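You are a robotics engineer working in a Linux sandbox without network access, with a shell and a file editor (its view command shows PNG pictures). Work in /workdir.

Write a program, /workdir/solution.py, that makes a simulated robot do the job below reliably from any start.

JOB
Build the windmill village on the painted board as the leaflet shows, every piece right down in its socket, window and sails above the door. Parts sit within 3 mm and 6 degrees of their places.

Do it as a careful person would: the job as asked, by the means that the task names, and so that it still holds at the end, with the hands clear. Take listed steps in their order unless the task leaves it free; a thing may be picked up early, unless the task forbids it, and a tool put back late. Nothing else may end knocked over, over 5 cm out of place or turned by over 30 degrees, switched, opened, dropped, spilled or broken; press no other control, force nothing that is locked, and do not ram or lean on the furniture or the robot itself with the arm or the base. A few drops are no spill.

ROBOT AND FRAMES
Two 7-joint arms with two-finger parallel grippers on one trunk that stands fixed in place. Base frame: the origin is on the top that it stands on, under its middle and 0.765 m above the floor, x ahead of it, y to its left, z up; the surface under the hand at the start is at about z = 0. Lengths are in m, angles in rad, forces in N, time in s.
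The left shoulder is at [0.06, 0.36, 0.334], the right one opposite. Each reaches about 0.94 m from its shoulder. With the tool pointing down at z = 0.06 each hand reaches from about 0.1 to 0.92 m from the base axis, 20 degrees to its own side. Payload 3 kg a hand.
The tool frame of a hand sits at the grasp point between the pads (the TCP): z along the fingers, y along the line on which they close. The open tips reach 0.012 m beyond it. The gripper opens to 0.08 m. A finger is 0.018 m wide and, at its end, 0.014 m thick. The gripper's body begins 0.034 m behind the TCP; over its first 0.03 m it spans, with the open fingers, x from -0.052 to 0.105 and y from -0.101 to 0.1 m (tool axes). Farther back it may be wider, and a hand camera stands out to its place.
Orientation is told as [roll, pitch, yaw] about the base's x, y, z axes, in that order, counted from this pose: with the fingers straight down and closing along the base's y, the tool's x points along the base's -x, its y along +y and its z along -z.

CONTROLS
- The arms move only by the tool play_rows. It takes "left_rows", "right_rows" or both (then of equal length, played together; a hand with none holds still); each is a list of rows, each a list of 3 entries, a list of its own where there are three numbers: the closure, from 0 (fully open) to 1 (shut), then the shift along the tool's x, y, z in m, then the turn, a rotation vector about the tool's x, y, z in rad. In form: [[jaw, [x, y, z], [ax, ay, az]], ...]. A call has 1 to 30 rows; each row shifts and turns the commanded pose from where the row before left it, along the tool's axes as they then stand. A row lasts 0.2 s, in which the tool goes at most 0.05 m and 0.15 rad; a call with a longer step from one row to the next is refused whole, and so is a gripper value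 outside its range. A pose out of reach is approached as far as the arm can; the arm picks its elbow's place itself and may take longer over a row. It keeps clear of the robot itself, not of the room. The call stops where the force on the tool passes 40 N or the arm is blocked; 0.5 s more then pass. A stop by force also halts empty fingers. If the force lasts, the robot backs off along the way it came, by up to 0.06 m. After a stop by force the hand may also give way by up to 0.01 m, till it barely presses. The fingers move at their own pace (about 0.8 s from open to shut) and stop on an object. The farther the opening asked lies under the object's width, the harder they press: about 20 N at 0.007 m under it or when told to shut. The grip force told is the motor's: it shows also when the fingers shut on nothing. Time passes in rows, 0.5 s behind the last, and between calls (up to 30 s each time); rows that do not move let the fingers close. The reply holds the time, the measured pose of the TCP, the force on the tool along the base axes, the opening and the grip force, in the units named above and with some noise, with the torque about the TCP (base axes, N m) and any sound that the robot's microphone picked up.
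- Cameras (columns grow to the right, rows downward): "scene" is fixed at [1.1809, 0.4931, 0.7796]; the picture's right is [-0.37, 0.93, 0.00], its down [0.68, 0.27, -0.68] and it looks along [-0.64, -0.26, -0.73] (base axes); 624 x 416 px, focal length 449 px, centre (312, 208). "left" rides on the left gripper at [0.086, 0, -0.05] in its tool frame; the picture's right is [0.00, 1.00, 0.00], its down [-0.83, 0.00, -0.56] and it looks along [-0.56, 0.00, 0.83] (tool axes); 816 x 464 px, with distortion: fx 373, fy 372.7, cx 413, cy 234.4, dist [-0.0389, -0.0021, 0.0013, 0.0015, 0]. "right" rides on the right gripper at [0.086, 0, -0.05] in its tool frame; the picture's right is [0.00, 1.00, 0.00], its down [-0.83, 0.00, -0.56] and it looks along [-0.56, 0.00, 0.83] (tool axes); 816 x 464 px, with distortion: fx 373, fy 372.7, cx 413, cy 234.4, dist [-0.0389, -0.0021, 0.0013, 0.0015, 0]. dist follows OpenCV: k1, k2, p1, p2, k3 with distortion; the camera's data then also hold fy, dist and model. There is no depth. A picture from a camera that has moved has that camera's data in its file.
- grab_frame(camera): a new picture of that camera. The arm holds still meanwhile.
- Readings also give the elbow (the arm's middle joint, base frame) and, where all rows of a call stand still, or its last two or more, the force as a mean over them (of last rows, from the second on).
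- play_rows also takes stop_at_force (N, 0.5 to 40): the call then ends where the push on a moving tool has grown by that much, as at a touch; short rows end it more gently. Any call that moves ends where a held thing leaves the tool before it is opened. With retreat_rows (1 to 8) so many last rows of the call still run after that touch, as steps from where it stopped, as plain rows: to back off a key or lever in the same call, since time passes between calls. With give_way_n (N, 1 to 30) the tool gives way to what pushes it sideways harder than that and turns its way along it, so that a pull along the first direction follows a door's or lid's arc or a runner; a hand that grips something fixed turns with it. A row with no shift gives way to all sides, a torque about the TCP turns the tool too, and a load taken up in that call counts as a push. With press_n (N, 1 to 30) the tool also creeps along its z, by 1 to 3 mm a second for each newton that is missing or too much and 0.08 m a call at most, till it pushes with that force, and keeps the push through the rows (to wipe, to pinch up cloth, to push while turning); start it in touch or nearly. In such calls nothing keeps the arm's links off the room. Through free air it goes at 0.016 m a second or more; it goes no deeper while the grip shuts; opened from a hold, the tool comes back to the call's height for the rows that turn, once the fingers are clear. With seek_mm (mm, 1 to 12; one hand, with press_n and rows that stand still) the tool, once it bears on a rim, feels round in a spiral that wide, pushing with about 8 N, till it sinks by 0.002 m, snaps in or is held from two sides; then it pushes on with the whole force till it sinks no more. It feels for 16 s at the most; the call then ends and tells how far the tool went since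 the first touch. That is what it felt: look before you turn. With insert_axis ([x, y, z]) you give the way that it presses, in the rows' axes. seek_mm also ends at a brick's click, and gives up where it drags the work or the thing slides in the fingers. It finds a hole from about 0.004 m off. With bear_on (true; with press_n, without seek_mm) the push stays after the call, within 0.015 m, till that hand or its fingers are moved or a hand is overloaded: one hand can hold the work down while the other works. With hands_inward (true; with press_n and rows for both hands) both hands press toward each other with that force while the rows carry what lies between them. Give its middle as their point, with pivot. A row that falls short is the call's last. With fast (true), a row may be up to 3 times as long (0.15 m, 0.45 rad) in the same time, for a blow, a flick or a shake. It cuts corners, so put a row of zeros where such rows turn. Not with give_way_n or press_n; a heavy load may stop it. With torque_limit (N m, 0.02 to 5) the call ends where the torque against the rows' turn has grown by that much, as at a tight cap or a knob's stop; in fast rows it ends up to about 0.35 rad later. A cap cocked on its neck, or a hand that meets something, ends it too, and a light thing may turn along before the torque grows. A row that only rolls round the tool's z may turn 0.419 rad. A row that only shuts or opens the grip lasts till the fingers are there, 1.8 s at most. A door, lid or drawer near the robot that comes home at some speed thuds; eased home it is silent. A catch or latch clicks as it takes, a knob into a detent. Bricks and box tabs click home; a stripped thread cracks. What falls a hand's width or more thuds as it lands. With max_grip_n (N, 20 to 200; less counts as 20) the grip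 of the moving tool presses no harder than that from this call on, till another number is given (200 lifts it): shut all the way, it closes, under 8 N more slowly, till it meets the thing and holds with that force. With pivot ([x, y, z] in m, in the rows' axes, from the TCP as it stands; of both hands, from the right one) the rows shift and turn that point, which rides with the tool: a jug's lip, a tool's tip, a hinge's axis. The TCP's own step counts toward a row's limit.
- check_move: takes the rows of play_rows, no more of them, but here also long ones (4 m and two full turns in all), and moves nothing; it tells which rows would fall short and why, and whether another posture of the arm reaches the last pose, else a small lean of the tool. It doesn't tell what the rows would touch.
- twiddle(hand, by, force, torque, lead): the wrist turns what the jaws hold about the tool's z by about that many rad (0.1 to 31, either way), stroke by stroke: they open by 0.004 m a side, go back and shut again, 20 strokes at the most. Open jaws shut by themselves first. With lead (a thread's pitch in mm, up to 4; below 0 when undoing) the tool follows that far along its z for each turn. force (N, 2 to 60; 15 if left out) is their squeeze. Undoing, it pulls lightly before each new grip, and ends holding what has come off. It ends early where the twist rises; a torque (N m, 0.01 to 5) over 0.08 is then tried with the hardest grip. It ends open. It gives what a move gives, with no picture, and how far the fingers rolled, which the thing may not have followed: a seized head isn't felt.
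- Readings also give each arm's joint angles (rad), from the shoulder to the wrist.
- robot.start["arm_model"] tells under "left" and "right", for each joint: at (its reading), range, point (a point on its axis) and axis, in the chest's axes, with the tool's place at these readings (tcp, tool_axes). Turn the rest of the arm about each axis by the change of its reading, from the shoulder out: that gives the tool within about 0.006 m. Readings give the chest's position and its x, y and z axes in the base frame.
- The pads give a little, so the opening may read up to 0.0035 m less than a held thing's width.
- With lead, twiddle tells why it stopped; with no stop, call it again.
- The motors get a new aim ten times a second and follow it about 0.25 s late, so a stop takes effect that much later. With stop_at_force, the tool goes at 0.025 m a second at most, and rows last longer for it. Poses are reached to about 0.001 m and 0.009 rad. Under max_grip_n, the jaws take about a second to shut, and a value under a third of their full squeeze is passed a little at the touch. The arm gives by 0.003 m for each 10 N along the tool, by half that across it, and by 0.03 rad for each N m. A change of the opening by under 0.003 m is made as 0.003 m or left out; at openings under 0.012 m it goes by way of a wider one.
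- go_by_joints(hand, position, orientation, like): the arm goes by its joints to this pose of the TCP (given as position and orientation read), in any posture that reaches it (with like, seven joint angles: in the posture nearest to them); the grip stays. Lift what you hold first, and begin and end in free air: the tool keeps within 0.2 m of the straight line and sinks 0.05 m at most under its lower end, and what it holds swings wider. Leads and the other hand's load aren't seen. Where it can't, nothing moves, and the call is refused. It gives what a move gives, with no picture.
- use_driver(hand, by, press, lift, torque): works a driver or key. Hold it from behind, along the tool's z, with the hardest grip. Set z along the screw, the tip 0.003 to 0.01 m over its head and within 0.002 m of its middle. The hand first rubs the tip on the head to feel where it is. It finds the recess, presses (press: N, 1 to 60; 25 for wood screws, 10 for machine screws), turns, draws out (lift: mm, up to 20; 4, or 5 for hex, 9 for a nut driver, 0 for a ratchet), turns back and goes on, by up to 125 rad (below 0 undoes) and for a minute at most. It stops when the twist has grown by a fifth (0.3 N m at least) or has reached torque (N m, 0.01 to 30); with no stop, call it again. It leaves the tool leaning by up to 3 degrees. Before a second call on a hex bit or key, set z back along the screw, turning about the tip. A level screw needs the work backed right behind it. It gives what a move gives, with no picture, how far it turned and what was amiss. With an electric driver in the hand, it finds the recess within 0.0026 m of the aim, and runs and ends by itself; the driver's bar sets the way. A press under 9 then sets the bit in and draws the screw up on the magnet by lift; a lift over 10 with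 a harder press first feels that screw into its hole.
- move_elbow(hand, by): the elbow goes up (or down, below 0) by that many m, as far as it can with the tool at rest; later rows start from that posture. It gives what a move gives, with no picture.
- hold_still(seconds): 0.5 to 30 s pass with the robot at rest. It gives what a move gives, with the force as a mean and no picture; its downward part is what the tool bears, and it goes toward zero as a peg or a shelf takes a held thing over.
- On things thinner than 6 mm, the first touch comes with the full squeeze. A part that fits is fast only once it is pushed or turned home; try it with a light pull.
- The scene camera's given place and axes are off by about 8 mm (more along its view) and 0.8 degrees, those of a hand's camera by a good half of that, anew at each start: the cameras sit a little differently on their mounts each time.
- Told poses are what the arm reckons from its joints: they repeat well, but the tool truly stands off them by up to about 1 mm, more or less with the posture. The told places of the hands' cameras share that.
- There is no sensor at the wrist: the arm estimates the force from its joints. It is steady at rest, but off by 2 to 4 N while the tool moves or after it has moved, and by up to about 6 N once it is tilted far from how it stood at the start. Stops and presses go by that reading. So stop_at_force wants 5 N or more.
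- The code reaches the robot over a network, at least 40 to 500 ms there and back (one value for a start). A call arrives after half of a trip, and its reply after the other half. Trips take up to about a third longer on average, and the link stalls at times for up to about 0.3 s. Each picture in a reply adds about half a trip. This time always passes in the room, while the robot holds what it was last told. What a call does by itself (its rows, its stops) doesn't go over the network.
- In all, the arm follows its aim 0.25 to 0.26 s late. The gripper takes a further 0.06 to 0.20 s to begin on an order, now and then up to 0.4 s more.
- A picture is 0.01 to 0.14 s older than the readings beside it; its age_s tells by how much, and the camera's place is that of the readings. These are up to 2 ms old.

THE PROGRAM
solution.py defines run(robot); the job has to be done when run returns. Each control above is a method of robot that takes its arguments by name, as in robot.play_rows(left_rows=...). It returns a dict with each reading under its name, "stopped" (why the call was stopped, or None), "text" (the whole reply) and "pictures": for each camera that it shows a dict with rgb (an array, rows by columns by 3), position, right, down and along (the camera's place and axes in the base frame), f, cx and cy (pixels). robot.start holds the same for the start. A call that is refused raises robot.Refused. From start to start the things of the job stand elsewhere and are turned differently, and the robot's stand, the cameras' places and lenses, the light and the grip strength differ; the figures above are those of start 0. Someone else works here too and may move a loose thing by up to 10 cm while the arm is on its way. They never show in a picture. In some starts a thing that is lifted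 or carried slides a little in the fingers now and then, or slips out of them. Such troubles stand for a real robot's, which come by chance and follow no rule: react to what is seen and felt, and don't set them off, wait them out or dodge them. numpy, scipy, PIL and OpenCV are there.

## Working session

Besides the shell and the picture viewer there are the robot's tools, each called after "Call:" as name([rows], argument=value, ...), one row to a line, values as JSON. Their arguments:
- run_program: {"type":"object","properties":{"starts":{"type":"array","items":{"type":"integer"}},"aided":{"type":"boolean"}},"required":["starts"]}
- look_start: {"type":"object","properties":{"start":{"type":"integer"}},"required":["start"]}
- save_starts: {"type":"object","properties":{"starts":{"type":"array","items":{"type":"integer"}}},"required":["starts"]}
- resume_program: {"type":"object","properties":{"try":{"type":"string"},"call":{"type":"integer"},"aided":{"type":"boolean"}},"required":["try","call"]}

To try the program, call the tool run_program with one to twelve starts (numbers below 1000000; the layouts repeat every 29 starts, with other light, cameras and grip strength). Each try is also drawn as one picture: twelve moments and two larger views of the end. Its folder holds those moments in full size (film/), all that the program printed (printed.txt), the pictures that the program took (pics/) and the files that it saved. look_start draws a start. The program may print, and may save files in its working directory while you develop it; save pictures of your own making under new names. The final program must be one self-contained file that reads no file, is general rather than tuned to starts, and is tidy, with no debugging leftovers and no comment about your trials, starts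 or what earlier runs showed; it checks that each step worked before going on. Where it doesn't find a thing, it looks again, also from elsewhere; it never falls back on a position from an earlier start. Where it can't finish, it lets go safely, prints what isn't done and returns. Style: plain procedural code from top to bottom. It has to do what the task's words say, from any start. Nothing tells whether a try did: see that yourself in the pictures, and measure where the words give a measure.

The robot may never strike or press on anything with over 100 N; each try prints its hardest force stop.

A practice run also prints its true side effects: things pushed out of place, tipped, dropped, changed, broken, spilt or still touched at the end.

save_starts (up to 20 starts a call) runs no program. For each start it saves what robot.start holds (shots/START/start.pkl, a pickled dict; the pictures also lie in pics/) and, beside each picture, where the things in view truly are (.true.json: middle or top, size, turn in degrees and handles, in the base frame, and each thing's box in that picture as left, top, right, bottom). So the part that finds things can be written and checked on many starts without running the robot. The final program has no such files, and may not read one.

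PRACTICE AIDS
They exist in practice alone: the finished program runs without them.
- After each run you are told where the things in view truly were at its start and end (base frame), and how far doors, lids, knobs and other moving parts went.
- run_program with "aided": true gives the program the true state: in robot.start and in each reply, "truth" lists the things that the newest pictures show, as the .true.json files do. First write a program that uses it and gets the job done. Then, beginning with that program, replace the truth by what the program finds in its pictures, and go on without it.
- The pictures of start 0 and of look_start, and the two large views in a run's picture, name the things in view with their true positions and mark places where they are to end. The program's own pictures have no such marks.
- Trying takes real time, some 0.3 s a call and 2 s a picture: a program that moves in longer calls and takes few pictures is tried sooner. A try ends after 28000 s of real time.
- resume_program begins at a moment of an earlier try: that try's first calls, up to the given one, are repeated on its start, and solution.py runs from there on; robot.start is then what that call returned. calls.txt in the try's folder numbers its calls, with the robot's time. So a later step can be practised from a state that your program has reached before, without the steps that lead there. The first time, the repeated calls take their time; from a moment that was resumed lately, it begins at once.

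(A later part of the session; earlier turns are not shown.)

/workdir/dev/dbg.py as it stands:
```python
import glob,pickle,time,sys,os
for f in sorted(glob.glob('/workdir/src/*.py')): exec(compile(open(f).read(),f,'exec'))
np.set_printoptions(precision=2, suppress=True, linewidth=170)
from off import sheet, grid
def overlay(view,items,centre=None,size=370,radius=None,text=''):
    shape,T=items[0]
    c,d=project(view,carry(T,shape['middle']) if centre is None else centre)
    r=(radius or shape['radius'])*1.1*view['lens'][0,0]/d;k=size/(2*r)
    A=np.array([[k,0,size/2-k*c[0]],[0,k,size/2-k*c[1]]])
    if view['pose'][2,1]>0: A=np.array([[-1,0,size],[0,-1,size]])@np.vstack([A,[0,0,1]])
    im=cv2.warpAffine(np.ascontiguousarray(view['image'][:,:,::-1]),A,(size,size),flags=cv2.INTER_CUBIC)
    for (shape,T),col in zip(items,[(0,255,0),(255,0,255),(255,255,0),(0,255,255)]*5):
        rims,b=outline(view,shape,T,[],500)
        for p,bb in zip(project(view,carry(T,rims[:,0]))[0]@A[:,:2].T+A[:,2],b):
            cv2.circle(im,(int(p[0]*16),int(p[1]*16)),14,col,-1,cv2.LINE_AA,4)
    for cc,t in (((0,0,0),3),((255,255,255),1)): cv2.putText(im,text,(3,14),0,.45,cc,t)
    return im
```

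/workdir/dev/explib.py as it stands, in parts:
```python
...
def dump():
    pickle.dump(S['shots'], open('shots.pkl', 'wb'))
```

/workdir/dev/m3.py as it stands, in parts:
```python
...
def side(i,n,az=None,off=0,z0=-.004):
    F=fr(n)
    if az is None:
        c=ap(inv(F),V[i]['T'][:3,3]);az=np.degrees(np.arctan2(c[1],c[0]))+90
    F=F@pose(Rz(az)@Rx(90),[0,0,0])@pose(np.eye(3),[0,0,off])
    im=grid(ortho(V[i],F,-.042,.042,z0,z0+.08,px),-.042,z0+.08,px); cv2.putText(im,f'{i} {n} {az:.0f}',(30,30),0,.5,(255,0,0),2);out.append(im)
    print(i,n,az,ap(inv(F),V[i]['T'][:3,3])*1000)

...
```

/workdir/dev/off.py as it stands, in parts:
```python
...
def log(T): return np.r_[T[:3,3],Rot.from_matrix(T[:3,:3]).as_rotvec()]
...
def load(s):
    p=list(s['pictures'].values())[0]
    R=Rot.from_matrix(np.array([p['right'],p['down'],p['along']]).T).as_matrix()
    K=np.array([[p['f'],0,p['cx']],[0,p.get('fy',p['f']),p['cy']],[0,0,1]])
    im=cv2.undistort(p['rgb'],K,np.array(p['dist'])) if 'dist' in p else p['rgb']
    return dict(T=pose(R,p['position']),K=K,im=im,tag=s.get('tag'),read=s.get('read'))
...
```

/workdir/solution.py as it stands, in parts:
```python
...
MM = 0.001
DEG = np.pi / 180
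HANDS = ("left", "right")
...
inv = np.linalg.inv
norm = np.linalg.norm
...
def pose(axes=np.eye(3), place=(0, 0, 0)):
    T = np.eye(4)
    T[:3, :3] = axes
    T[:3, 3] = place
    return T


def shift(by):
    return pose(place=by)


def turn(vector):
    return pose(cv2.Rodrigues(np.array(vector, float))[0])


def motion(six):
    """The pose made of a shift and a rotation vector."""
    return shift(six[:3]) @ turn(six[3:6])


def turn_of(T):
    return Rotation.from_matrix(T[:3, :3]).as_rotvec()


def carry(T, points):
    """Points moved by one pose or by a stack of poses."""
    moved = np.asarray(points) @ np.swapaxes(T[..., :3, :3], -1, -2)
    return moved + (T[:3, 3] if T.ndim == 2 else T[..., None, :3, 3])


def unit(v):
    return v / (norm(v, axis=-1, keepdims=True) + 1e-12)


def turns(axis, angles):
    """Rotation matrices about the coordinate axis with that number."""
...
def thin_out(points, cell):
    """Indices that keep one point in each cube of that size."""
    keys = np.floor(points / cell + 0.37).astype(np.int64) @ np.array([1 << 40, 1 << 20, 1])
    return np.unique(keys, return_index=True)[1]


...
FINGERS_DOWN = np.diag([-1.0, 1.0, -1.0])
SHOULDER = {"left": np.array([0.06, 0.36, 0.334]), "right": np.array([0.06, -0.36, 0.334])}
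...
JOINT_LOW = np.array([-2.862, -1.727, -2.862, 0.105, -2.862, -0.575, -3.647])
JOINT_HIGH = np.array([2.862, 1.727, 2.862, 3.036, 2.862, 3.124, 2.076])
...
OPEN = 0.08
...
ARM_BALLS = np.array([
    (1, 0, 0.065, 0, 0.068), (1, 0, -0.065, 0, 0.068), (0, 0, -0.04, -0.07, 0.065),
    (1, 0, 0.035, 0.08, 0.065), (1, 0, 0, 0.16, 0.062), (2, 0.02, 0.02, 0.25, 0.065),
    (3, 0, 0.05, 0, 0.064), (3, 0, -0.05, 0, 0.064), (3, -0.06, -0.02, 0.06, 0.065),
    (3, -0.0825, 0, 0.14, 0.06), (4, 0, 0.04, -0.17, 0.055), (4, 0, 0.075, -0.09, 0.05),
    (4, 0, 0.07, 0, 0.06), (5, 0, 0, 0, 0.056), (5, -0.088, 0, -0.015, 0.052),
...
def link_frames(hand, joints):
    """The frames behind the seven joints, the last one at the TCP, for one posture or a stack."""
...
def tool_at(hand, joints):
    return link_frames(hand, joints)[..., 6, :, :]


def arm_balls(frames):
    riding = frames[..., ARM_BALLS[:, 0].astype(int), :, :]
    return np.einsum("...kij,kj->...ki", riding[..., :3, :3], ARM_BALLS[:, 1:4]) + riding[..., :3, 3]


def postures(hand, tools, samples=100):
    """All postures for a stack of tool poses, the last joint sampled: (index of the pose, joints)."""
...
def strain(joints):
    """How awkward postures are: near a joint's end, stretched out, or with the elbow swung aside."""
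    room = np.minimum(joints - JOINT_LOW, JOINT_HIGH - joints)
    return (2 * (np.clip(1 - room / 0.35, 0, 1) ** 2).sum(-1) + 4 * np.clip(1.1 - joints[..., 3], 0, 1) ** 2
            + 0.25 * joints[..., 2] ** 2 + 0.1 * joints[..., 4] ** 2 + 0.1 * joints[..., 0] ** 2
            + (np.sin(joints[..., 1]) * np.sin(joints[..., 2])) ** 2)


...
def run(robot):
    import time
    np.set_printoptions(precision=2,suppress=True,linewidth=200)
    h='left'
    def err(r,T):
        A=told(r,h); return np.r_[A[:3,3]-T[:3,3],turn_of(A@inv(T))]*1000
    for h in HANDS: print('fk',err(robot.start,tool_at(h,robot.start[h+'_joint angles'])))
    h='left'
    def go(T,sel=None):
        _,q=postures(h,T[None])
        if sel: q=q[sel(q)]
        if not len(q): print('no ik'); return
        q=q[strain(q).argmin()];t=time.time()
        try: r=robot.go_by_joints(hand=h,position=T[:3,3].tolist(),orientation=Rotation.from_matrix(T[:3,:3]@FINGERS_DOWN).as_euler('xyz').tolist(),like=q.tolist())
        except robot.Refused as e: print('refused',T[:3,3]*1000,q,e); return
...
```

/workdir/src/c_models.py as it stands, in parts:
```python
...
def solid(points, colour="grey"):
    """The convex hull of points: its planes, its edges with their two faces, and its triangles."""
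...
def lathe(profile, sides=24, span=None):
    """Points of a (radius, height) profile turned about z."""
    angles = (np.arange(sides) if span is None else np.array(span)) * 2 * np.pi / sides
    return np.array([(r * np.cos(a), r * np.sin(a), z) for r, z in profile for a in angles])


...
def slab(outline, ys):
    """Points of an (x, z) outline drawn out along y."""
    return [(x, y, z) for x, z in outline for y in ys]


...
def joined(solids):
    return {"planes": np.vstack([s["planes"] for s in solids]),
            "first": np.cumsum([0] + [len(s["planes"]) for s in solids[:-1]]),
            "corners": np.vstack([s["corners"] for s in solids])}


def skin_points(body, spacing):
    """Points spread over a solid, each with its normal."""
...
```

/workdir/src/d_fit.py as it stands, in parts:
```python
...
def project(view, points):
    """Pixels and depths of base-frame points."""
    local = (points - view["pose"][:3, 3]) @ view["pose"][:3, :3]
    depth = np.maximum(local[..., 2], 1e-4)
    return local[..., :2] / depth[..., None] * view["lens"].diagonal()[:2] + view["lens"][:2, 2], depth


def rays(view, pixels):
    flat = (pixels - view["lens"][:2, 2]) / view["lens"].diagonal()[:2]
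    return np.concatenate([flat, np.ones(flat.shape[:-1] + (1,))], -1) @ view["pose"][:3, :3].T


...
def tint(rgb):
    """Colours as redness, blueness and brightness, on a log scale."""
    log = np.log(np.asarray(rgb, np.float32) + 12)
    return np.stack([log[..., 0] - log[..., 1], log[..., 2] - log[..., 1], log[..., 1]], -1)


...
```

View /workdir/v/a.png

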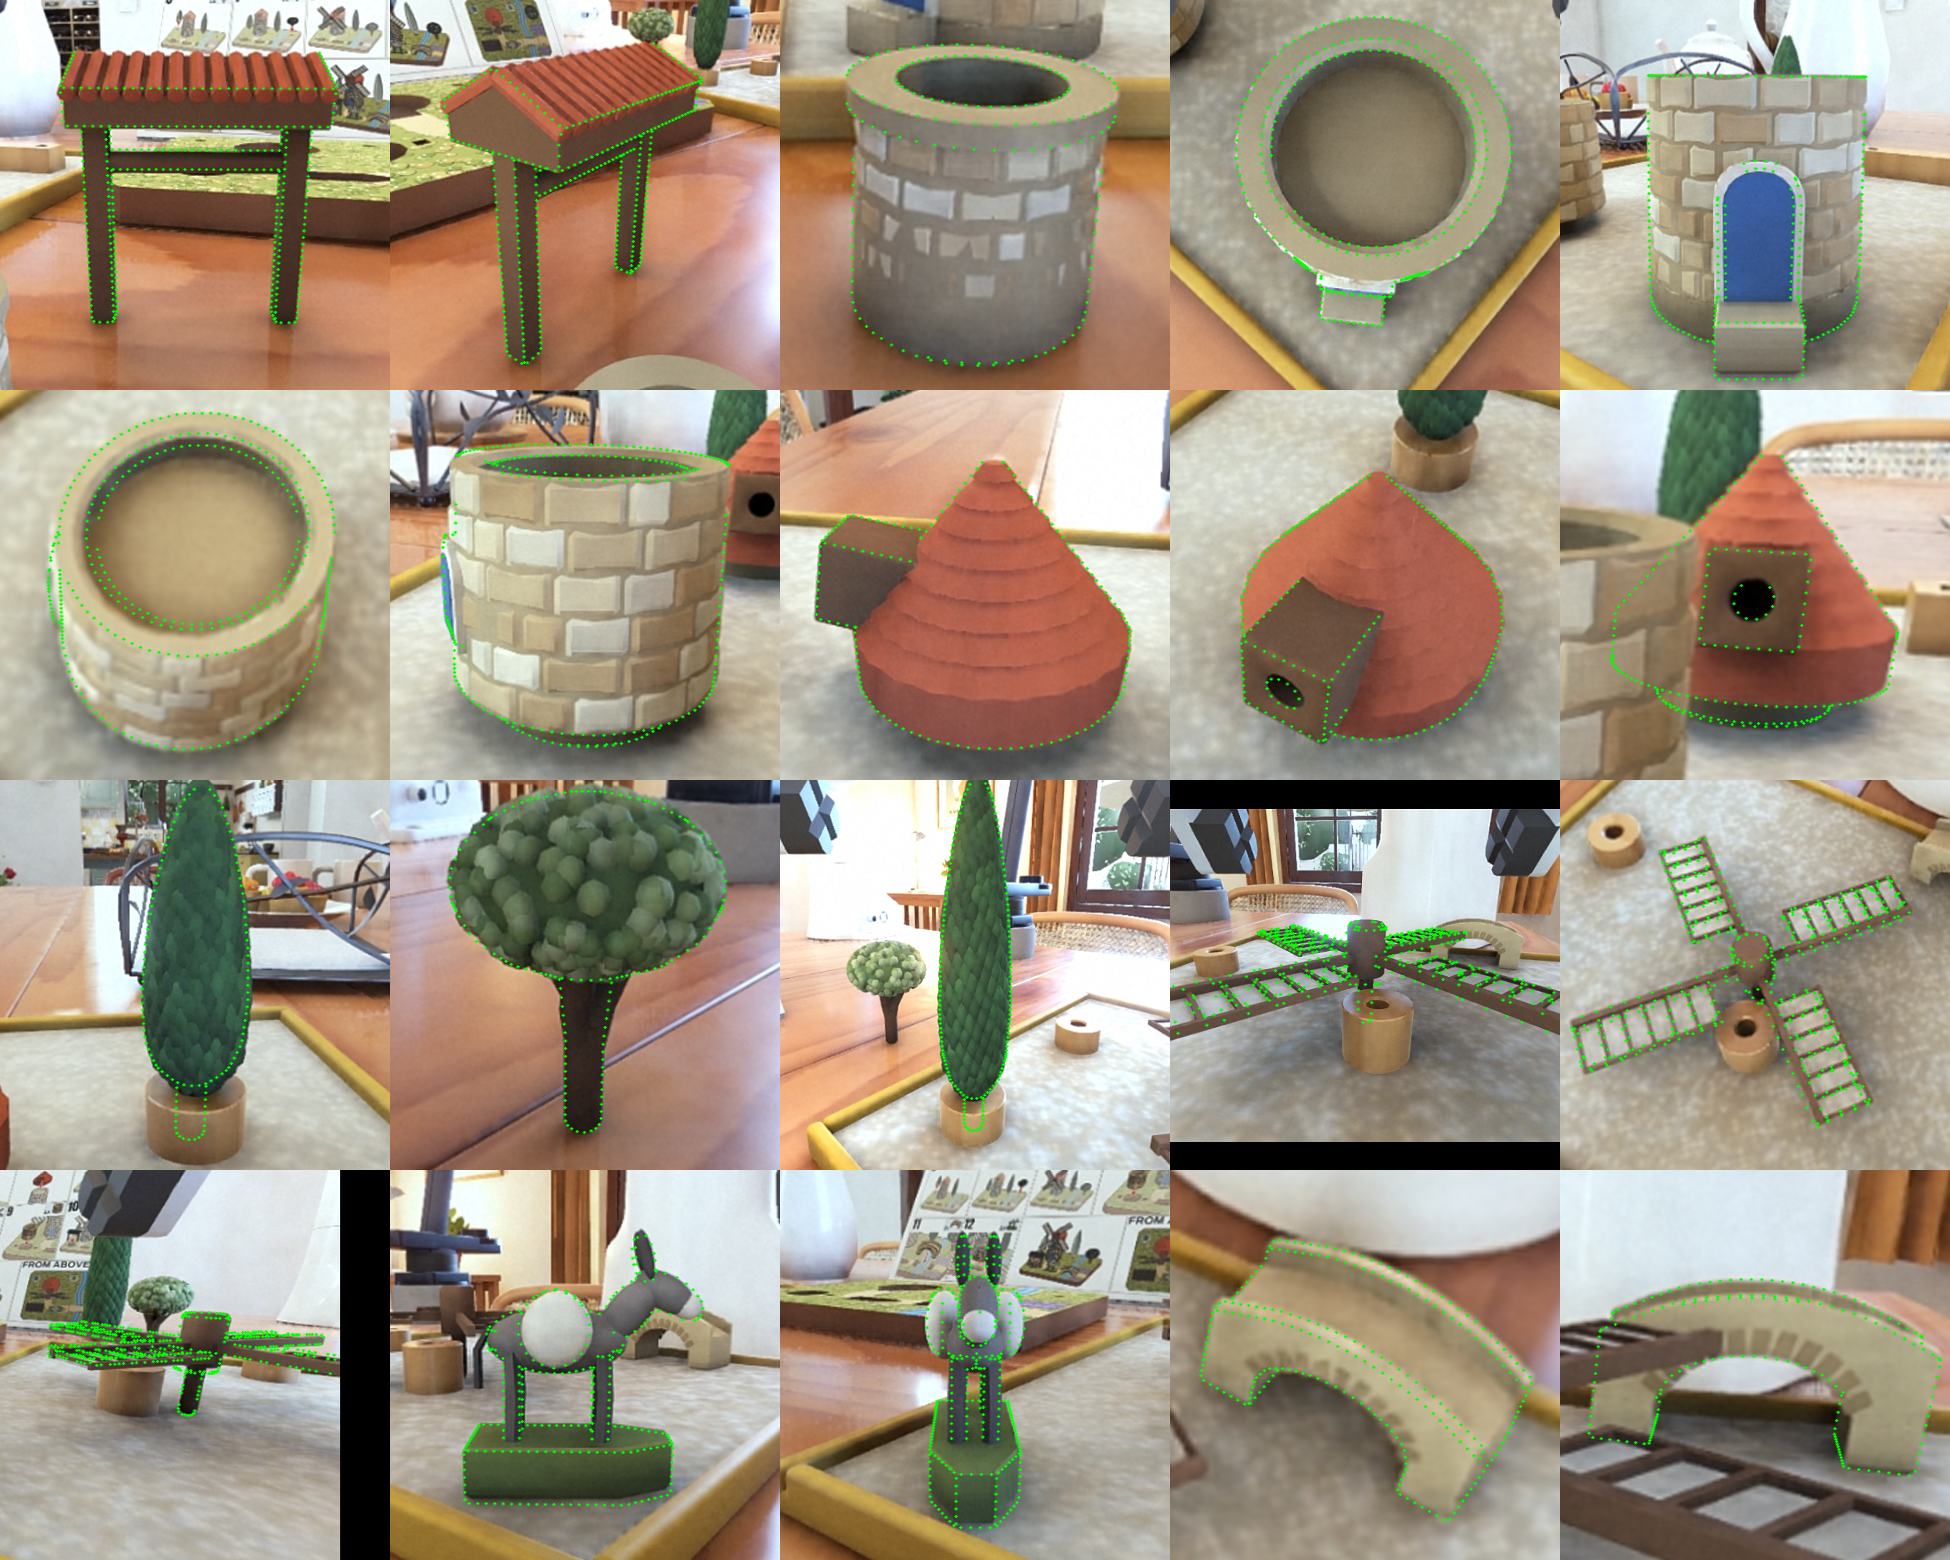

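```bash
cd /workdir; cat > src/e_room.py <<'E'
# ---------------------------------------------------------------- keeping clear of things

def crust(hulls, spacing):
    """Points on the faces and edges of convex hulls."""
    solids = [solid(hull) for hull in hulls]
    edges = [np.linspace(a, b, int(norm(b - a) / spacing) + 2) for s in solids for a, b, _, _ in s["edges"]]
    points = np.vstack([s["corners"] for s in solids] + edges + [skin_points(s, spacing)[:, :3] for s in solids])
    return points[thin_out(points, spacing)]


HAND_HULLS = [np.vstack([box((-19, 19), (-98, 98), (-34,)), box((-21, 21), (-103, 103), (-45, -110))]),
              box((-52, -28), (-17, 17), (-46, -86)), lathe([(34, -88), (45, -112), (45, -150)], 12),
              slab([(86, -47), (107, -66), (90, -87), (68, -68)], (-18, 18)),
              slab([(20, -86), (20, -100), (80, -80), (76, -68)], (-7, 7)), box((-28, 28), (-96, 96), (-112, -150))]
FINGER_HULLS = [box((-9, 9), (0, 14.5), (12, -9)),
                np.vstack([box((-9, 9), (2, 15), (-9,)), box((-10.5, 10.5), (6, 27), (-24, -34))])]
HAND_FINE, HAND_COARSE = crust(HAND_HULLS, 8 * MM), crust(HAND_HULLS, 15 * MM)
FINGER_FINE, FINGER_COARSE = crust(FINGER_HULLS, 4 * MM), crust(FINGER_HULLS, 12 * MM)
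FINGER = joined([solid(hull) for hull in FINGER_HULLS])
POST_BALLS = np.array([(0, 0, 0.03, 0.06), (-0.02, 0, 0.1, 0.09)] + [(0, 0, z, 0.045) for z in np.arange(0.2, 0.9, 0.06)])


def both_fingers(points, opening):
    """One finger's points as both fingers', for one opening or for an array of them."""
    moved = points + np.multiply.outer(opening / 2, Y)[..., None, :]
    return np.concatenate([moved, moved * (1, -1, 1)], -2)


def relief(points, cell, spreads, floor=0.0):
    """A height map of points, in layers that are widened by so many cells."""
    corner = points[:, :2].min(0) - (max(spreads) + 2) * cell
    cells = ((points[:, :2] - corner) / cell).astype(int)
    heights = np.full(cells.max(0) + max(spreads) + 3, floor, np.float32)
    np.maximum.at(heights, tuple(cells.T), points[:, 2].astype(np.float32))
    discs = [(np.hypot(*np.mgrid[-n:n + 1, -n:n + 1]) < n + 0.5).astype(np.uint8) for n in spreads]
    return {"corner": corner, "cell": cell, "layers": [cv2.dilate(heights, disc) for disc in discs]}


def above(heights, layer, points):
    """How high points lie over a layer of a height map."""
    grid = heights["layers"][layer]
    i, j = (np.clip(((points[..., k] - heights["corner"][k]) / heights["cell"]).astype(int), 0, grid.shape[k] - 1)
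            for k in (0, 1))
    return points[..., 2] - grid[i, j]


def surroundings(job, without=None):
    """Height maps of all that is known to be on the table, but for one piece."""
    points = [job["clutter"], job["tall"], carry(job["board"], BOARD_POINTS)]
    points += [carry(T, job["kit"][name]["points"]) for name, T in job["poses"].items() if name != without]
    points = np.vstack(points)
    return {"fine": relief(points, 2 * MM, (1, 3, 6)), "coarse": relief(points, 10 * MM, (2, 5, 8))}


def joints_of(job, hand):
    return np.array(job["reading"][hand + "_joint angles"])


def gap_to_balls(points, middles, radii):
    """For stacks of points and of balls, the distance from each point to the nearest ball."""
    squares = ((points ** 2).sum(-1)[..., None] + (middles ** 2).sum(-1)[..., None, :]
               - 2 * points @ np.swapaxes(middles, -1, -2))
    return (np.sqrt(np.maximum(squares, 0)) - radii).min(-1)


def gap_to_robot(job, hand, points):
    """The distance from points to the pedestals of both arms, to the post and to the other arm."""
    other = HANDS[hand == "left"]
    frames = link_frames(other, joints_of(job, other))
    on_hand = [(0, -0.07, -0.07), (0, 0.07, -0.07), (0, 0, -0.04), (0.07, 0, -0.07)]
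    middles = np.vstack([arm_balls(frames), carry(frames[6], on_hand), POST_BALLS[:, :3]])
    gap = gap_to_balls(points, middles, np.r_[ARM_BALLS[:, 4], [0.07] * 4, POST_BALLS[:, 3]] + 0.02)
    for shoulder in SHOULDER.values():
        pedestal = np.interp(points[..., 2], (0, 0.14, 0.33, 0.4), (0.076, 0.057, 0.057, -0.1))
        gap = np.minimum(gap, norm(points[..., :2] - shoulder[:2], axis=-1) - pedestal)
    return gap


def arm_gap(job, hand, joints, room, carried):
    """For a stack of postures, the least gap between the arm and the room, or the robot and itself."""
    frames = link_frames(hand, joints)
    balls, radii = arm_balls(frames), ARM_BALLS[:, 4]
    points = carry(frames[:, 6], carried)
    gaps = [above(room["coarse"], k, balls[:, 4:]) - np.sqrt(np.maximum(0, radii[4:] ** 2 - aside ** 2))
            for k, aside in enumerate((0, 0.015, 0.045))]
    gaps += [gap_to_robot(job, hand, balls[:, 5:]) - radii[5:], gap_to_robot(job, hand, points),
             gap_to_balls(points, balls[:, :12], radii[:12]),
             gap_to_balls(balls[:, 11:], balls[:, :4], radii[:4]) - radii[11:]]
    return np.hstack(gaps).min(1)


def carried_points(job, hand):
    """Points that cover the hand, its fingers and what it holds, in the tool's frame."""
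    points = [HAND_COARSE, both_fingers(FINGER_COARSE, np.float64(job["reading"][hand + "_width"]))]
    if job["held"] and job["held"]["hand"] == hand:
        skin = job["kit"][job["held"]["name"]]["points"]
        points.append(carry(job["held"]["pose"], skin[thin_out(skin, 10 * MM)]))
    return np.vstack(points)


def in_free_air(tools, room, carried):
    return above(room["fine"], 2, carry(tools, carried)).min(-1) > 0.012


def best_posture(job, hand, tools, costs, room, near=None, carried=HAND_COARSE, gap=0.025):
    """The cheapest clear posture for any of the tool poses: (index of the pose, joints), or None."""
    index, joints = postures(hand, tools)
    cost = np.asarray(costs)[index] + strain(joints)
    cost += 0.2 * norm(joints - joints_of(job, hand), axis=1) if near is None else 3 * norm(joints - near, axis=1)
    order = np.argsort(cost)[:3000]
    for first in range(0, len(order), 60):
        batch = order[first:first + 60]
        clear = batch[arm_gap(job, hand, joints[batch], room, carried) > gap]
        if len(clear):
            return index[clear[0]], joints[clear[0]]
    return None


def leg_is_clear(job, hand, start, end, room, carried):
    joints = np.linspace(start, end, int(norm(end - start) / 0.03) + 3)[1:-1]
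    return (in_free_air(tool_at(hand, joints), room, carried).all()
            and arm_gap(job, hand, joints[::2], room, carried).min() > 0.012)


def route(job, hand, goal, room, detour):
    """Postures that lead to the goal through free air, each in a straight line of joints from the last."""
    start, carried = joints_of(job, hand), carried_points(job, hand)
    if not detour and leg_is_clear(job, hand, start, goal, room, carried):
        return [goal]
    stops = []
    for joints, rise in itertools.product((start, goal), (0.05, 0.12, 0.22)):
        T = tool_at(hand, joints)
        outward = unit((T[:3, 3] - SHOULDER[hand]) * (1, 1, 0))
        raised = np.array([shift(rise * (Z + k * outward)) @ T for k in (0, -0.5, 0.5)])
        found = best_posture(job, hand, raised, (0, 0.2, 0.2), room, joints, carried)
        if found:
            stops.append(found[1])
    for round_ in range(5):
        shares = job["chance"].random((24, 1))
        random = start + shares * (goal - start) + job["chance"].normal(0, 0.15 + 0.12 * round_, (24, 7))
        random += job["chance"].random((24, 1)) * ((0, -0.2, 0, 2.0, 0, 1.3, 0) - random) * (0, 1, 0.5, 1, 0, 1, 0)
        random = np.clip(random, JOINT_LOW + 0.1, JOINT_HIGH - 0.1)
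        tools = tool_at(hand, random)
        good = in_free_air(tools, room, carried) & (arm_gap(job, hand, random, room, carried) > 0.03)
        stops += list(random[good & (tools[:, 2, 3] < 0.65) & (tools[:, 0, 3] > 0)])
        nodes = np.array([start, goal] + stops)
        lengths = norm(nodes[:, None] - nodes, axis=2) + 0.2
        queue = [(lengths[0, k] + lengths[k, 1], [0, k]) for k in range(2, len(nodes))]
        reached = {0}
        while queue:
            queue.sort(reverse=True)
            estimate, path = queue.pop()
            last = path[-1]
            if last in reached or not leg_is_clear(job, hand, nodes[path[-2]], nodes[last], room, carried):
                continue
            if last == 1:
                return list(nodes[path[1:]])
            reached.add(last)
            queue += [(estimate - lengths[last, 1] + lengths[last, k] + lengths[k, 1], path + [k])
                      for k in range(len(nodes)) if k not in reached]
    return None


E
cat > src/f_move.py <<'E'
# ---------------------------------------------------------------- moving the arms and taking pictures

def tool_pose(job, hand):
    axes = Rotation.from_euler("xyz", job["reading"][hand + "_orientation"]).as_matrix() @ FINGERS_DOWN
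    return pose(axes, job["reading"][hand + "_position"])


def rows_between(start, end, opening, step):
    twist, way = turn_of(inv(start) @ end), end[:3, 3] - start[:3, 3]
    count = max(1, int(np.ceil(max(norm(way) / step, norm(twist) / 0.1))))
    return [[float(1 - opening / OPEN), ((start @ turn(twist * k / count))[:3, :3].T @ way / count).tolist(),
             (twist / count).tolist()] for k in range(count)]


def glide(job, hand, target, step=0.02, **options):
    """Moves the tool in a straight line; False if it was stopped or fell short."""
    rows = rows_between(job["aim"][hand], target, job["opening"][hand], step)
    for first in range(0, len(rows), 30):
        job["reading"] = job["robot"].play_rows(**{hand + "_rows": rows[first:first + 30]}, **options)
        if job["reading"]["stopped"]:
            break
    got = tool_pose(job, hand)
    arrived = not job["reading"]["stopped"] and norm(got[:3, 3] - target[:3, 3]) < 5 * MM
    way = unit(target[:3, 3] - job["aim"][hand][:3, 3])
    on_line = shift(way * (way @ (got[:3, 3] - target[:3, 3]))) @ target
    astray = norm(on_line[:3, 3] - got[:3, 3]) > 3 * MM or norm(turn_of(inv(got) @ target)) > 0.03
    job["aim"][hand] = target if arrived else got if astray else on_line
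    return arrived


def settle(job, hand, target):
    """Brings the tool to a pose, then takes out most of what the joints' friction has left of the way."""
    arrived = glide(job, hand, target, 0.01)
    for _ in range(3):
        miss = target[:3, 3] - tool_pose(job, hand)[:3, 3]
        if not arrived or norm(miss) < 0.45 * MM:
            break
        arrived = glide(job, hand, shift(0.6 * miss) @ job["aim"][hand])
    return arrived


def set_jaws(job, hand, opening, **options):
    job["opening"][hand] = float(np.clip(opening, 0, OPEN))
    rows = rows_between(np.eye(4), np.eye(4), job["opening"][hand], 1) * 2
    job["reading"] = job["robot"].play_rows(**{hand + "_rows": rows}, **options)
    return job["reading"][hand + "_width"]


def swing(job, hand, goal, splits=4):
    """Moves by the joints, in parts that keep the tool close to a straight line."""
    start, T = joints_of(job, hand), tool_at(hand, goal)
    track = tool_at(hand, np.linspace(start, goal, 15))[:, :3, 3]
    bulge = norm(track - np.linspace(track[0], track[-1], 15), axis=1).max()
    sag = min(track[0, 2], track[-1, 2]) - track[:, 2].min()
    if splits and (bulge > 0.1 or sag > 0.02 or abs(goal - start).max() > 2.2):
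        return swing(job, hand, (start + goal) / 2, splits - 1) and swing(job, hand, goal, splits - 1)
    angles = Rotation.from_matrix(T[:3, :3] @ FINGERS_DOWN).as_euler("xyz")
    try:
        job["reading"] = job["robot"].go_by_joints(hand=hand, position=T[:3, 3].tolist(),
                                                   orientation=angles.tolist(), like=goal.tolist())
    except job["robot"].Refused:
        return False
    job["aim"][hand] = tool_pose(job, hand) if job["reading"]["stopped"] else T
    return not job["reading"]["stopped"]


def rise_clear(job, hand, room):
    """Lifts the tool straight up until it and its load are in free air."""
    rises = np.arange(0, 0.3, 0.01)
    tools = np.array([shift(rise * Z) @ job["aim"][hand] for rise in rises])
    first = in_free_air(tools, room, carried_points(job, hand)).argmax()
    if first:
        glide(job, hand, shift(0.01 * Z) @ tools[first])


def travel(job, hand, goal, room):
    rise_clear(job, hand, room)
    for attempt in range(3):
        stops = route(job, hand, goal, room, attempt > 0)
        if stops is None:
            return False
        if all(swing(job, hand, joints) for joints in stops):
            return True
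    return False


def park(job, hand):
    """Folds an arm up over its pedestal, turned away from the work where there is room."""
    room = surroundings(job)
    for away in (1.0, 0.6, 0.3, 0.0, -0.4):
        joints = np.array([-away, -0.85, 0, 2.4, 0, 1.6, 0])
        clear = arm_gap(job, hand, joints[None], room, HAND_COARSE)[0] > 0.03
        roomy = above(room["coarse"], 2, carry(tool_at(hand, joints), HAND_COARSE)).min() > 0.08
        if clear and roomy and travel(job, hand, joints, room):
            return


def take_turn(job, hand):
    """Lets this hand work, with the other one out of its way."""
    if job["working"] != hand:
        job["working"] = hand
        park(job, HANDS[hand == "left"])


def view_of(picture, mount=np.eye(4)):
    lens = np.array([[picture["f"], 0, picture["cx"]], [0, picture.get("fy", picture["f"]), picture["cy"]], [0, 0, 1.0]])
    axes = Rotation.from_matrix(np.array([picture["right"], picture["down"], picture["along"]]).T).as_matrix()
    image = cv2.undistort(np.asarray(picture["rgb"], np.uint8), lens, np.array(picture.get("dist", np.zeros(5)), float))
    return {"image": image, "lens": lens, "pose": pose(axes, picture["position"]) @ mount,
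            "gain": np.ones(3, np.float32), "fingers": []}


def snap(job, hand):
    """A picture from a hand's camera, taken with the arm at rest."""
    job["reading"] = job["robot"].hold_still(seconds=0.5)
    view = view_of(job["robot"].grab_frame(camera=hand)["pictures"][hand], job["mount"].get(hand, np.eye(4)))
    view["tool"] = tool_pose(job, hand)
    view["gain"] = job["gain"].get(hand, view["gain"])
    half = shift(Y * (job["reading"][hand + "_width"] / 2 - 0.5 * MM))
    view["fingers"] = [(FINGER, view["tool"] @ turn(Z * a) @ half) for a in (0, np.pi)]
    return view


def bearing(azimuth, elevation):
    """The way that a camera looks, for a compass angle and an angle below the horizon (degrees)."""
    return turns(2, azimuth * DEG) @ turns(1, elevation * DEG) @ X


def bearings(elevations, every=45):
    return [bearing(a, e) for e in elevations for a in range(0, 360 if e < 90 else 1, every)]


def camera_poses(target, ways, distances, rolls=range(0, 360, 30)):
    poses = []
    for way, distance, roll in itertools.product(ways, distances, rolls):
        right = unit(np.cross(Z, way + 1e-6 * X))
        poses.append(pose(np.c_[right, np.cross(way, right), way], target - distance * way) @ turn(Z * roll * DEG))
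    return np.array(poses)


def bring_camera(job, hand, cameras, costs, room):
    """Takes the hand's camera to the cheapest of these poses that the arm can get to."""
    tools = cameras @ inv(job["camera"][hand] @ job["mount"].get(hand, np.eye(4)))
    points = carry(tools, carried_points(job, hand))
    usable = (above(room["coarse"], 0, points).min(1) > 0.025) & (norm(tools[:, :3, 3] - SHOULDER[hand], axis=1) < 0.93)
    for _ in range(3):
        found = best_posture(job, hand, tools[usable], np.asarray(costs)[usable], room, gap=0.035)
        if found is None:
            return False
        if travel(job, hand, found[1], room):
            return True
        usable[np.flatnonzero(usable)[found[0]]] = False
    return False


E
cat > src/g_board.py <<'E'
# ---------------------------------------------------------------- the board (mm; origin amid its top, the door toward -y)

BOARD_HALF = np.array([125, 95])
BOARD_HEIGHT = 18.7 * MM
BOARD_POINTS = box(np.arange(-125, 126, 2.5), np.arange(-95, 96, 2.5), (0,)) * MM
PIXEL = 0.5 * MM


def polygon(x, y, apothem, sides):
    return lathe([(apothem / np.cos(np.pi / sides), 0)], sides, np.arange(sides) + 0.5)[:, :2] + (x, y)


def oblong(x, y, half_x, half_y):
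    return np.array([(-1, -1), (1, -1), (1, 1), (-1, 1)]) * (half_x, half_y) + (x, y)


SOCKETS = [polygon(-45, 40, 29.6, 16), oblong(-45, 10, 9.6, 9.6), polygon(-83, -48, 16.6, 12),
           polygon(-103, 66, 4.3, 8), polygon(22, 68, 4.3, 8), polygon(95, 50, 4.3, 8),
           oblong(-108, -48, 3.5, 3.5), oblong(-58, -48, 3.5, 3.5), oblong(34, -45, 6.6, 12.6), oblong(82, -45, 6.6, 12.6),
           np.array([(-23.6, -10.6), (12.2, -10.6), (23.6, -4.4), (23.6, 4.4), (12.2, 10.6), (-23.6, 10.6)]) + (-11, -50)]


def board_mask(outlines, pixel):
    """Outlines on the board, filled in on a picture of it from above."""
    size = np.rint(2 * BOARD_HALF * MM / pixel).astype(int)
    canvas = np.zeros(size[::-1] * 5, np.uint8)
    for corners in outlines:
        fine = (corners * (1, -1) + BOARD_HALF) * MM / pixel * 5 - 0.5
        cv2.fillPoly(canvas, [np.rint(fine * 16).astype(np.int32)], 1, shift=4)
    return cv2.resize(canvas.astype(np.float32), tuple(size), interpolation=cv2.INTER_AREA)


def plane_to_image(view, plane):
    return view["lens"] @ (inv(view["pose"]) @ plane)[:3, [0, 1, 3]]


def chart_to_plane(half, pixel):
    return np.array([[pixel, 0, pixel / 2 - half[0]], [0, -pixel, half[1] - pixel / 2], [0, 0, 1]])


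def from_above(view, plane, half, pixel):
    """The view redrawn as a plan of a plane."""
    size = tuple(np.rint(2 * np.asarray(half) / pixel).astype(int))
    return cv2.warpPerspective(view["image"], plane_to_image(view, plane) @ chart_to_plane(half, pixel), size,
                               flags=cv2.WARP_INVERSE_MAP | cv2.INTER_LINEAR)


def spot_board(view, around, radius):
    """Searches a view for the board's sockets, river and lavender: (pose, score)."""
    pixel = 2.5 * MM
    sketch = np.float32([165, 180, 100])
    for outlines, colour in ((SOCKETS, (60, 45, 40)), ([oblong(54, 0, 8, 95)], (120, 185, 225)),
                             ([oblong(98, y, 23, 4) for y in (6, -6, -18, -70, -82)], (145, 120, 220))):
        share = board_mask(outlines, pixel)[..., None]
        sketch = sketch * (1 - share) + np.float32(colour) * share
    weights = np.float32([2, 2, 1])
    sketch = cv2.GaussianBlur(tint(sketch) * weights, (0, 0), 1)
    best = (None, -1)
    for yaw in range(0, 360, 4):
        plane = shift((*around[:2], BOARD_HEIGHT)) @ turn(Z * yaw * DEG)
        chart = cv2.GaussianBlur(tint(from_above(view, plane, (radius, radius), pixel)) * weights, (0, 0), 1)
        chart += np.indices(chart.shape).sum(0) % 2 * np.float32(0.05)
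        _, score, _, corner = cv2.minMaxLoc(cv2.matchTemplate(chart, sketch, cv2.TM_CCOEFF_NORMED))
        if score > best[1]:
            middle = (np.array(corner) * pixel + BOARD_HALF * MM - radius) * (1, -1)
            best = (plane @ shift((*middle, 0)), score)
    return best


def board_chart(view, board, margin=0):
    chart = from_above(view, board, BOARD_HALF * MM + margin * PIXEL, PIXEL)
    return cv2.cvtColor(chart, cv2.COLOR_RGB2GRAY).astype(np.float32)


def match_paint(paint, view, board, reach):
    """Finds patches of the board's paint in a view: (their places on the board, their pixels)."""
    chart = board_chart(view, board, reach)
    pairs = []
    for y, x in itertools.product(range(0, paint.shape[0] - 24, 19), range(0, paint.shape[1] - 24, 19)):
        patch = paint[y:y + 25, x:x + 25]
        scores = cv2.matchTemplate(chart[y:y + 25 + 2 * reach, x:x + 25 + 2 * reach], patch, cv2.TM_CCOEFF_NORMED)
        _, top, _, (a, b) = cv2.minMaxLoc(scores)
        if 0.7 < top < 1.001 and 0 < min(a, b) and max(a, b) < 2 * reach and patch.std() > 5:
            before, after = np.array([scores[b, a - 1], scores[b - 1, a]]), np.array([scores[b, a + 1], scores[b + 1, a]])
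            peak = (a - reach, b - reach) + (after - before) / (2 * (2 * top - after - before) + 1e-9)
            pairs.append([(x + 12, y + 12, 1), (x + 12 + peak[0], y + 12 + peak[1], 1)])
    pairs = np.reshape(pairs, (-1, 2, 3)) @ chart_to_plane(BOARD_HALF * MM, PIXEL).T * (1, 1, 0)
    return pairs[:, 0], project(view, carry(board, pairs[:, 1]))[0]


def board_seen(job, view, reach=14):
    """The board's pose as one view shows it, or None if it is not about where it was."""
    places, pixels = match_paint(job["paint"], view, job["board"], reach)

    def misses(x):
        return project(view, carry(job["board"] @ motion(x * MM), places))[0] - pixels

    if len(places) < 14:
        return None
    x = np.zeros(6)
    for scale in (4, 0.5):
        x = least_squares(lambda x: np.r_[misses(x).ravel(), x * (0.02, 0.02, 0.3, 0.15, 0.15, 0.002)], x,
                          loss="cauchy", f_scale=scale).x
    agreeing = (norm(misses(x), axis=1) < 1.2).sum()
    return job["board"] @ motion(x * MM) if agreeing >= max(14, 0.4 * len(places)) else None


def level(T):
    """The pose with its tilt taken out."""
    return shift(T[:3, 3]) @ turn(Z * np.arctan2(T[1, 0], T[0, 0]))


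def solve_mount(views, board):
    """How the camera sits off its told place, from views of the board: (that offset, each view's pose, the board)."""
    paint = board_chart(views[0], board)
    matches = [match_paint(paint, view, board, 44) for view in views[1:]]
    firsts = [project(views[0], carry(board, places))[0] for places, _ in matches]

    def cameras(x):
        return [dict(view, pose=view["pose"] @ motion(x[:6] * MM) @ motion(own * MM))
                for view, own in zip(views, np.pad(x[7:], (0, 7 + 6 * len(views) - len(x))).reshape(-1, 6))]

    def misses(x):
        first, *rest = cameras(x)
        eye = first["pose"][:3, 3]
        ways = [rays(first, pixels) for pixels in firsts]
        return np.vstack([project(view, eye + way / way[:, 2:] * (board[2, 3] + x[6] * MM - eye[2]))[0] - match[1]
                          for view, way, match in zip(rest, ways, matches)])

    if sum(len(places) > 40 for places, _ in matches) < 3:
        return None
    x = np.zeros(7)
    for scale in (8, 1):
        x = least_squares(lambda x: np.r_[misses(x).ravel(), 0.05 * x], x, loss="cauchy", f_scale=scale).x
    x = np.r_[x, np.zeros(6 * len(views))]
    stiffness = np.r_[[0.1] * 6, 2, [3.3, 3.3, 3.3, 0.7, 0.7, 0.7] * len(views)]
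    for limit in (2.5, 0.7):
        good = norm(misses(x), axis=1) < limit
        x = least_squares(lambda x: np.r_[misses(x)[good].ravel() / 0.3, stiffness * x], x).x
    return (motion(x[:6] * MM), cameras(x), shift(Z * x[6] * MM) @ board) if good.sum() > 150 else None


def learn_board(job, views, board):
    """Sets the board's pose from its sockets' outlines and keeps a plan of its paint."""
    mask = board_mask(SOCKETS, PIXEL)
    to_plane = chart_to_plane(BOARD_HALF * MM, PIXEL)
    for blur in (8, 2, 1):
        chart = np.median([c / np.median(c) for c in (board_chart(view, board) + 1 for view in views)], axis=0)
        dark = np.clip((0.75 - chart) / 0.3, 0, 1) * board_mask([oblong(-6, 5, 113, 82)], PIXEL)
        warp = cv2.findTransformECC(cv2.GaussianBlur(mask, (0, 0), blur), cv2.GaussianBlur(dark, (0, 0), blur),
                                    np.eye(2, 3, dtype=np.float32), cv2.MOTION_EUCLIDEAN, (3, 60, 1e-6))[1]
        flat = to_plane @ np.vstack([warp, Z]) @ inv(to_plane)
        board = board @ shift((*flat[:2, 2], 0)) @ turn(Z * np.arctan2(flat[1, 0], flat[0, 0]))
    job["board"] = board
    job["paint"] = 170 * np.median([c / np.median(c) for c in (board_chart(view, board) + 1 for view in views)], axis=0)


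def calibrate(job, hand):
    """Looks at the board from several sides to learn how the hand's camera sits and how it tints colours."""
    room = surroundings(job)
    cameras = camera_poses(job["board"][:3, 3], bearings((55, 72, 90)), (0.24, 0.32, 0.4))
    far = 10 * (norm(cameras[:, :3, 3] - job["board"][:3, 3], axis=1) - 0.24)
    views = []
    for _ in range(7):
        costs = far + 8 * (1 + cameras[:, 2, 2])
        if views:
            traces = np.einsum("nij,kij->nk", cameras[:, :3, :3], np.array([view["pose"][:3, :3] for view in views]))
            costs = far - 4 * np.minimum(1.2, np.arccos(np.clip((traces.max(1) - 1) / 2, -1, 1)))
        if bring_camera(job, hand, cameras, costs, room):
            views.append(snap(job, hand))
    if len(views) < 4:
        return False
    board, score = spot_board(views[0], job["board"][:3, 3], 0.27)
    solved = solve_mount(views, board) if score > 0.3 else None
    if solved is None:
        return False
    job["mount"][hand], views, board = solved
    if "paint" not in job:
        learn_board(job, views, spot_board(views[0], board[:3, 3], 0.18)[0] @ shift(Z * (board[2, 3] - BOARD_HEIGHT)))
    lawn = np.median([from_above(view, board, BOARD_HALF * MM, 2 * MM) for view in views], axis=(0, 1, 2))
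    job["gain"][hand] = np.float32((178, 190, 118) / lawn)
    return True


def make_ready(job, hand):
    take_turn(job, hand)
    return hand in job["mount"] or calibrate(job, hand) or calibrate(job, hand)


E
cat > src/h_stereo.py <<'E'
# ---------------------------------------------------------------- depth from several pictures

def finger_mask(view):
    mask = np.zeros(view["image"].shape[:2], np.uint8)
    for shape, T in view["fingers"]:
        cv2.fillConvexPoly(mask, cv2.convexHull(project(view, carry(T, shape["corners"]))[0].astype(np.int32)), 1)
    return cv2.dilate(mask, np.ones((15, 15), np.uint8)) > 0


def sweep(views, planes):
    """Coloured points where the other views agree with the first on one of the evenly spaced planes."""
    first = views[0]
    free = [np.pad(~finger_mask(view)[4:-4, 4:-4], 4).astype(np.float32) for view in views]
    logs = [np.log(cv2.GaussianBlur(view["image"].astype(np.float32), (0, 0), 0.7) + 20) for view in views]
    details = [np.dstack([log - cv2.GaussianBlur(log, (0, 0), 2), mask]) * mask[..., None] for log, mask in zip(logs, free)]

    def window(product):
        return cv2.blur(cv2.transform(product, np.float32([[1, 1, 1, 0]])), (5, 5))

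    own = window(details[0] ** 2) + 1e-5
    best, choice = np.zeros_like(own), np.zeros(own.shape, int)
    for k, plane in enumerate(planes):
        total, count = 0, 0
        for view, detail in zip(views[1:], details[1:]):
            warped = cv2.warpPerspective(detail, plane_to_image(view, plane) @ inv(plane_to_image(first, plane)),
                                         own.shape[::-1], flags=cv2.WARP_INVERSE_MAP | cv2.INTER_LINEAR)
            total = total + 2 * window(warped * details[0]) / (own + window(warped * warped))
            count = count + warped[..., 3]
        score = cv2.blur(total / np.maximum(count, 2.6), (3, 3))
        choice[score > best] = k
        best = np.maximum(best, score)
    sure = (best > 0.58) & (choice > 0) & (choice < len(planes) - 1) & (free[0] > 0)
    kept = cv2.filterSpeckles((choice * sure).astype(np.int16), 0, 25, 1)[0]
    rows, columns = np.nonzero(kept)
    ways, eye, hit = rays(first, np.c_[columns, rows]), first["pose"][:3, 3], np.array(planes)[choice[rows, columns]]
    lengths = ((hit[:, :3, 3] - eye) * hit[:, :3, 2]).sum(1) / (ways * hit[:, :3, 2]).sum(1)
    return np.c_[eye + ways * lengths[:, None], first["image"][rows, columns] * first["gain"]]


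def cross_of_views(job, hand, room, aside):
    """A picture from where the camera is, and one from a little way to each side."""
    views = [snap(job, hand)]
    middle, joints = job["aim"][hand], joints_of(job, hand)
    for way in (X, Y, -X, -Y):
        tools = np.array([shift(views[0]["pose"][:3, :3] @ way * aside * share) @ middle for share in (1, 0.6, -0.5)])
        free = in_free_air(tools, room, carried_points(job, hand))
        found = best_posture(job, hand, tools[free], np.array([0, 2, 4])[free], room, joints)
        if found and travel(job, hand, found[1], room):
            views.append(snap(job, hand))
    return views


def off_robot(job, hand, cloud):
    """The part of a cloud that is not the robot itself."""
    return cloud[gap_to_robot(job, hand, cloud[:, :3]) > 0.012]


def note_tall_things(job, points):
    """Keeps points of things that stand high over the table, thickened for safety."""
    points = points[thin_out(points, 6 * MM)]
    points = points[cKDTree(points).query_ball_point(points, 0.02, return_length=True) > 7]
    thick = (points[:, None] + box((-0.008, 0, 0.008), (-0.008, 0, 0.008), (0.008,))).reshape(-1, 3)
    job["tall"] = np.vstack([job["tall"], thick[thin_out(thick, 4 * MM)]])


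def look_around(job, hand):
    """From high over the board, maps what stands behind and beside it."""
    unknown = box(np.arange(0.2, 1.1, 0.01), np.arange(-0.7, 0.7, 0.01), (0.27,))
    room = surroundings(dict(job, tall=unknown))
    yaw = np.arctan2(job["board"][1, 0], job["board"][0, 0]) / DEG
    seen = False
    for azimuth in (130, 60):
        ways = [bearing(yaw + azimuth + a, e) for a in (-10, 0, 10) for e in (25, 35)]
        eyes = carry(job["board"], box((0, 0.1), (-0.1, 0), (0.38, 0.44)))
        cameras = np.vstack([camera_poses(eye, ways, (0,)) for eye in eyes])
        if bring_camera(job, hand, cameras, -3 * cameras[:, 2, 2], room):
            views = cross_of_views(job, hand, room, 0.03)
            cloud = sweep(views, [views[0]["pose"] @ shift(Z / nearness) for nearness in np.arange(0.1, 7, 0.06)])[:, :3]
            near = norm(cloud[:, :2] - job["board"][:2, 3], axis=1) < 0.65
            note_tall_things(job, off_robot(job, hand, cloud[near & (cloud[:, 2] > 0.15)]))
            seen = True
    return seen


def nearer_hand(point):
    """The left hand, unless the point lies on the right and far from it."""
    return HANDS[int(norm(point - SHOULDER["left"]) > norm(point - SHOULDER["right"]))]


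def scan(job, hand, target):
    """Views of the table round a point from above, and the coloured points that they give; or None."""
    room = surroundings(job)
    cameras = camera_poses(target, bearings((60, 70, 80, 90)), (0.3, 0.35))
    costs = 20 * (1 + cameras[:, 2, 2]) + 15 * norm(cameras[:, :3, 3] - target, axis=1)
    if not bring_camera(job, hand, cameras, costs, room):
        return None
    views = cross_of_views(job, hand, room, 0.035)
    height = views[0]["pose"][2, 3]
    cloud = sweep(views, [shift(Z * (height - 1 / nearness))
                          for nearness in np.linspace(1 / (height + 0.012), 1 / (height - 0.14), 130)])
    cloud = cloud[norm(cloud[:, :2] - target[:2], axis=1) < 0.27]
    return views, off_robot(job, hand, cloud[thin_out(cloud[:, :3], 1.5 * MM)])


E
cat > dev/e4.py <<'E'
def run(robot):
    import time,pickle
    np.set_printoptions(precision=2,suppress=True,linewidth=200)
    t=time.time()
    job = {"robot": robot, "reading": robot.start, "chance": np.random.default_rng(0), "working": None, "held": None,
           "mount": {}, "gain": {}, "poses": {}, "clutter": np.zeros((0, 3)), "tall": np.zeros((0, 3)),
           "opening": dict.fromkeys(HANDS, OPEN)}
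    job["aim"] = {hand: tool_pose(job, hand) for hand in HANDS}
    job["camera"] = {hand: inv(job["aim"][hand]) @ view_of(robot.start["pictures"][hand])["pose"] for hand in HANDS}
    job["board"],score=spot_board(view_of(robot.start["pictures"]["scene"]),(0.55,0),0.55)
    for hand in HANDS:
        glide(job,hand,shift(Z*(0.38-job['aim'][hand][2,3]))@job['aim'][hand])
    print(look_around(job,'left'),len(job['tall']),round(time.time()-t))
    scans=[]
    spots=carry(job['board'],box((-.27,0,.29),(-.2,-.04),(0,)))
    for p in sorted(spots,key=nearer_hand):
        h=nearer_hand(p)
        ok=make_ready(job,h); s=scan(job,h,p); print(h[0],ok,s and len(s[0]),round(time.time()-t),end='; ')
        if s: scans.append(s)
    print({h:np.r_[m[:3,3],turn_of(m)]*1000 for h,m in job['mount'].items()},job['board'][:3,3]*1000,job['gain'])
    del job['robot']
    pickle.dump((job,scans),open('scan.pkl','wb'))
E
cat src/*.py dev/e4.py > solution.py; cd dev; cat > t1.py <<'E'
from dbg import *
import json
for s in sorted(map(int,os.listdir('../shots'))):
    d=pickle.load(open(f'../shots/{s}/start.pkl','rb'));t=time.time()
    B,sc=spot_board(view_of(d['pictures']['scene']),(0.55,0),0.55)
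    tr=json.load(open(f'../shots/{s}/pics/000_scene.true.json'))['things'][0]
    print(s,round(sc,2),((B[:2,3]-tr['centre'][:2])*1000).round(),round((turn_of(B)[2]/DEG-tr['yaw']+180)%360-180),end=' | ')
print(time.time()-t,len(HAND_FINE),len(HAND_COARSE),len(FINGER_FINE))
E
python3 t1.py
```

```text
0 0.81 [19. 12.] 0 | 1 0.84 [6. 4.] 0 | 2 0.81 [16. 12.] 0 | 3 0.85 [-11.  -8.] 0 | 4 0.9 [16.  9.] 0 | 5 0.84 [-1. 14.] 0 | 6 0.83 [-18.  -5.] 3 | 7 0.82 [  2. -35.] 0 | 8 0.83 [12.  2.] 0 | 9 0.85 [-1. -1.] 0 | 11 0.85 [-6. 12.] 0 | 12 0.87 [-4. -5.] 1 | 13 0.75 [49. 14.] 0 | 14 0.86 [11.  4.] 0 | 15 0.85 [ 1. -1.] 0 | 16 0.84 [1. 2.] 0 | 17 0.84 [-14.  -9.] 0 | 18 0.83 [ 4. -1.] 0 | 19 0.88 [-14.   4.] 0 | 20 0.83 [-12. -10.] 2 | 21 0.87 [-11. -13.] 0 | 22 0.87 [-9. -8.] 0 | 23 0.87 [ 9. 17.] 0 | 24 0.88 [9. 7.] 0 | 25 0.83 [-24.   6.] 2 | 26 0.83 [-14.   7.] 0 | 27 0.85 [  6. -26.] 0 | 28 0.84 [ -1. -21.] 0 | 29 0.81 [16. 12.] 0 | 30 0.88 [-1. -8.] 0 | 31 0.84 [ -4. -13.] 0 | 39 0.83 [-36. -11.] 0 | 2.1671714782714844 1872 530 273
```

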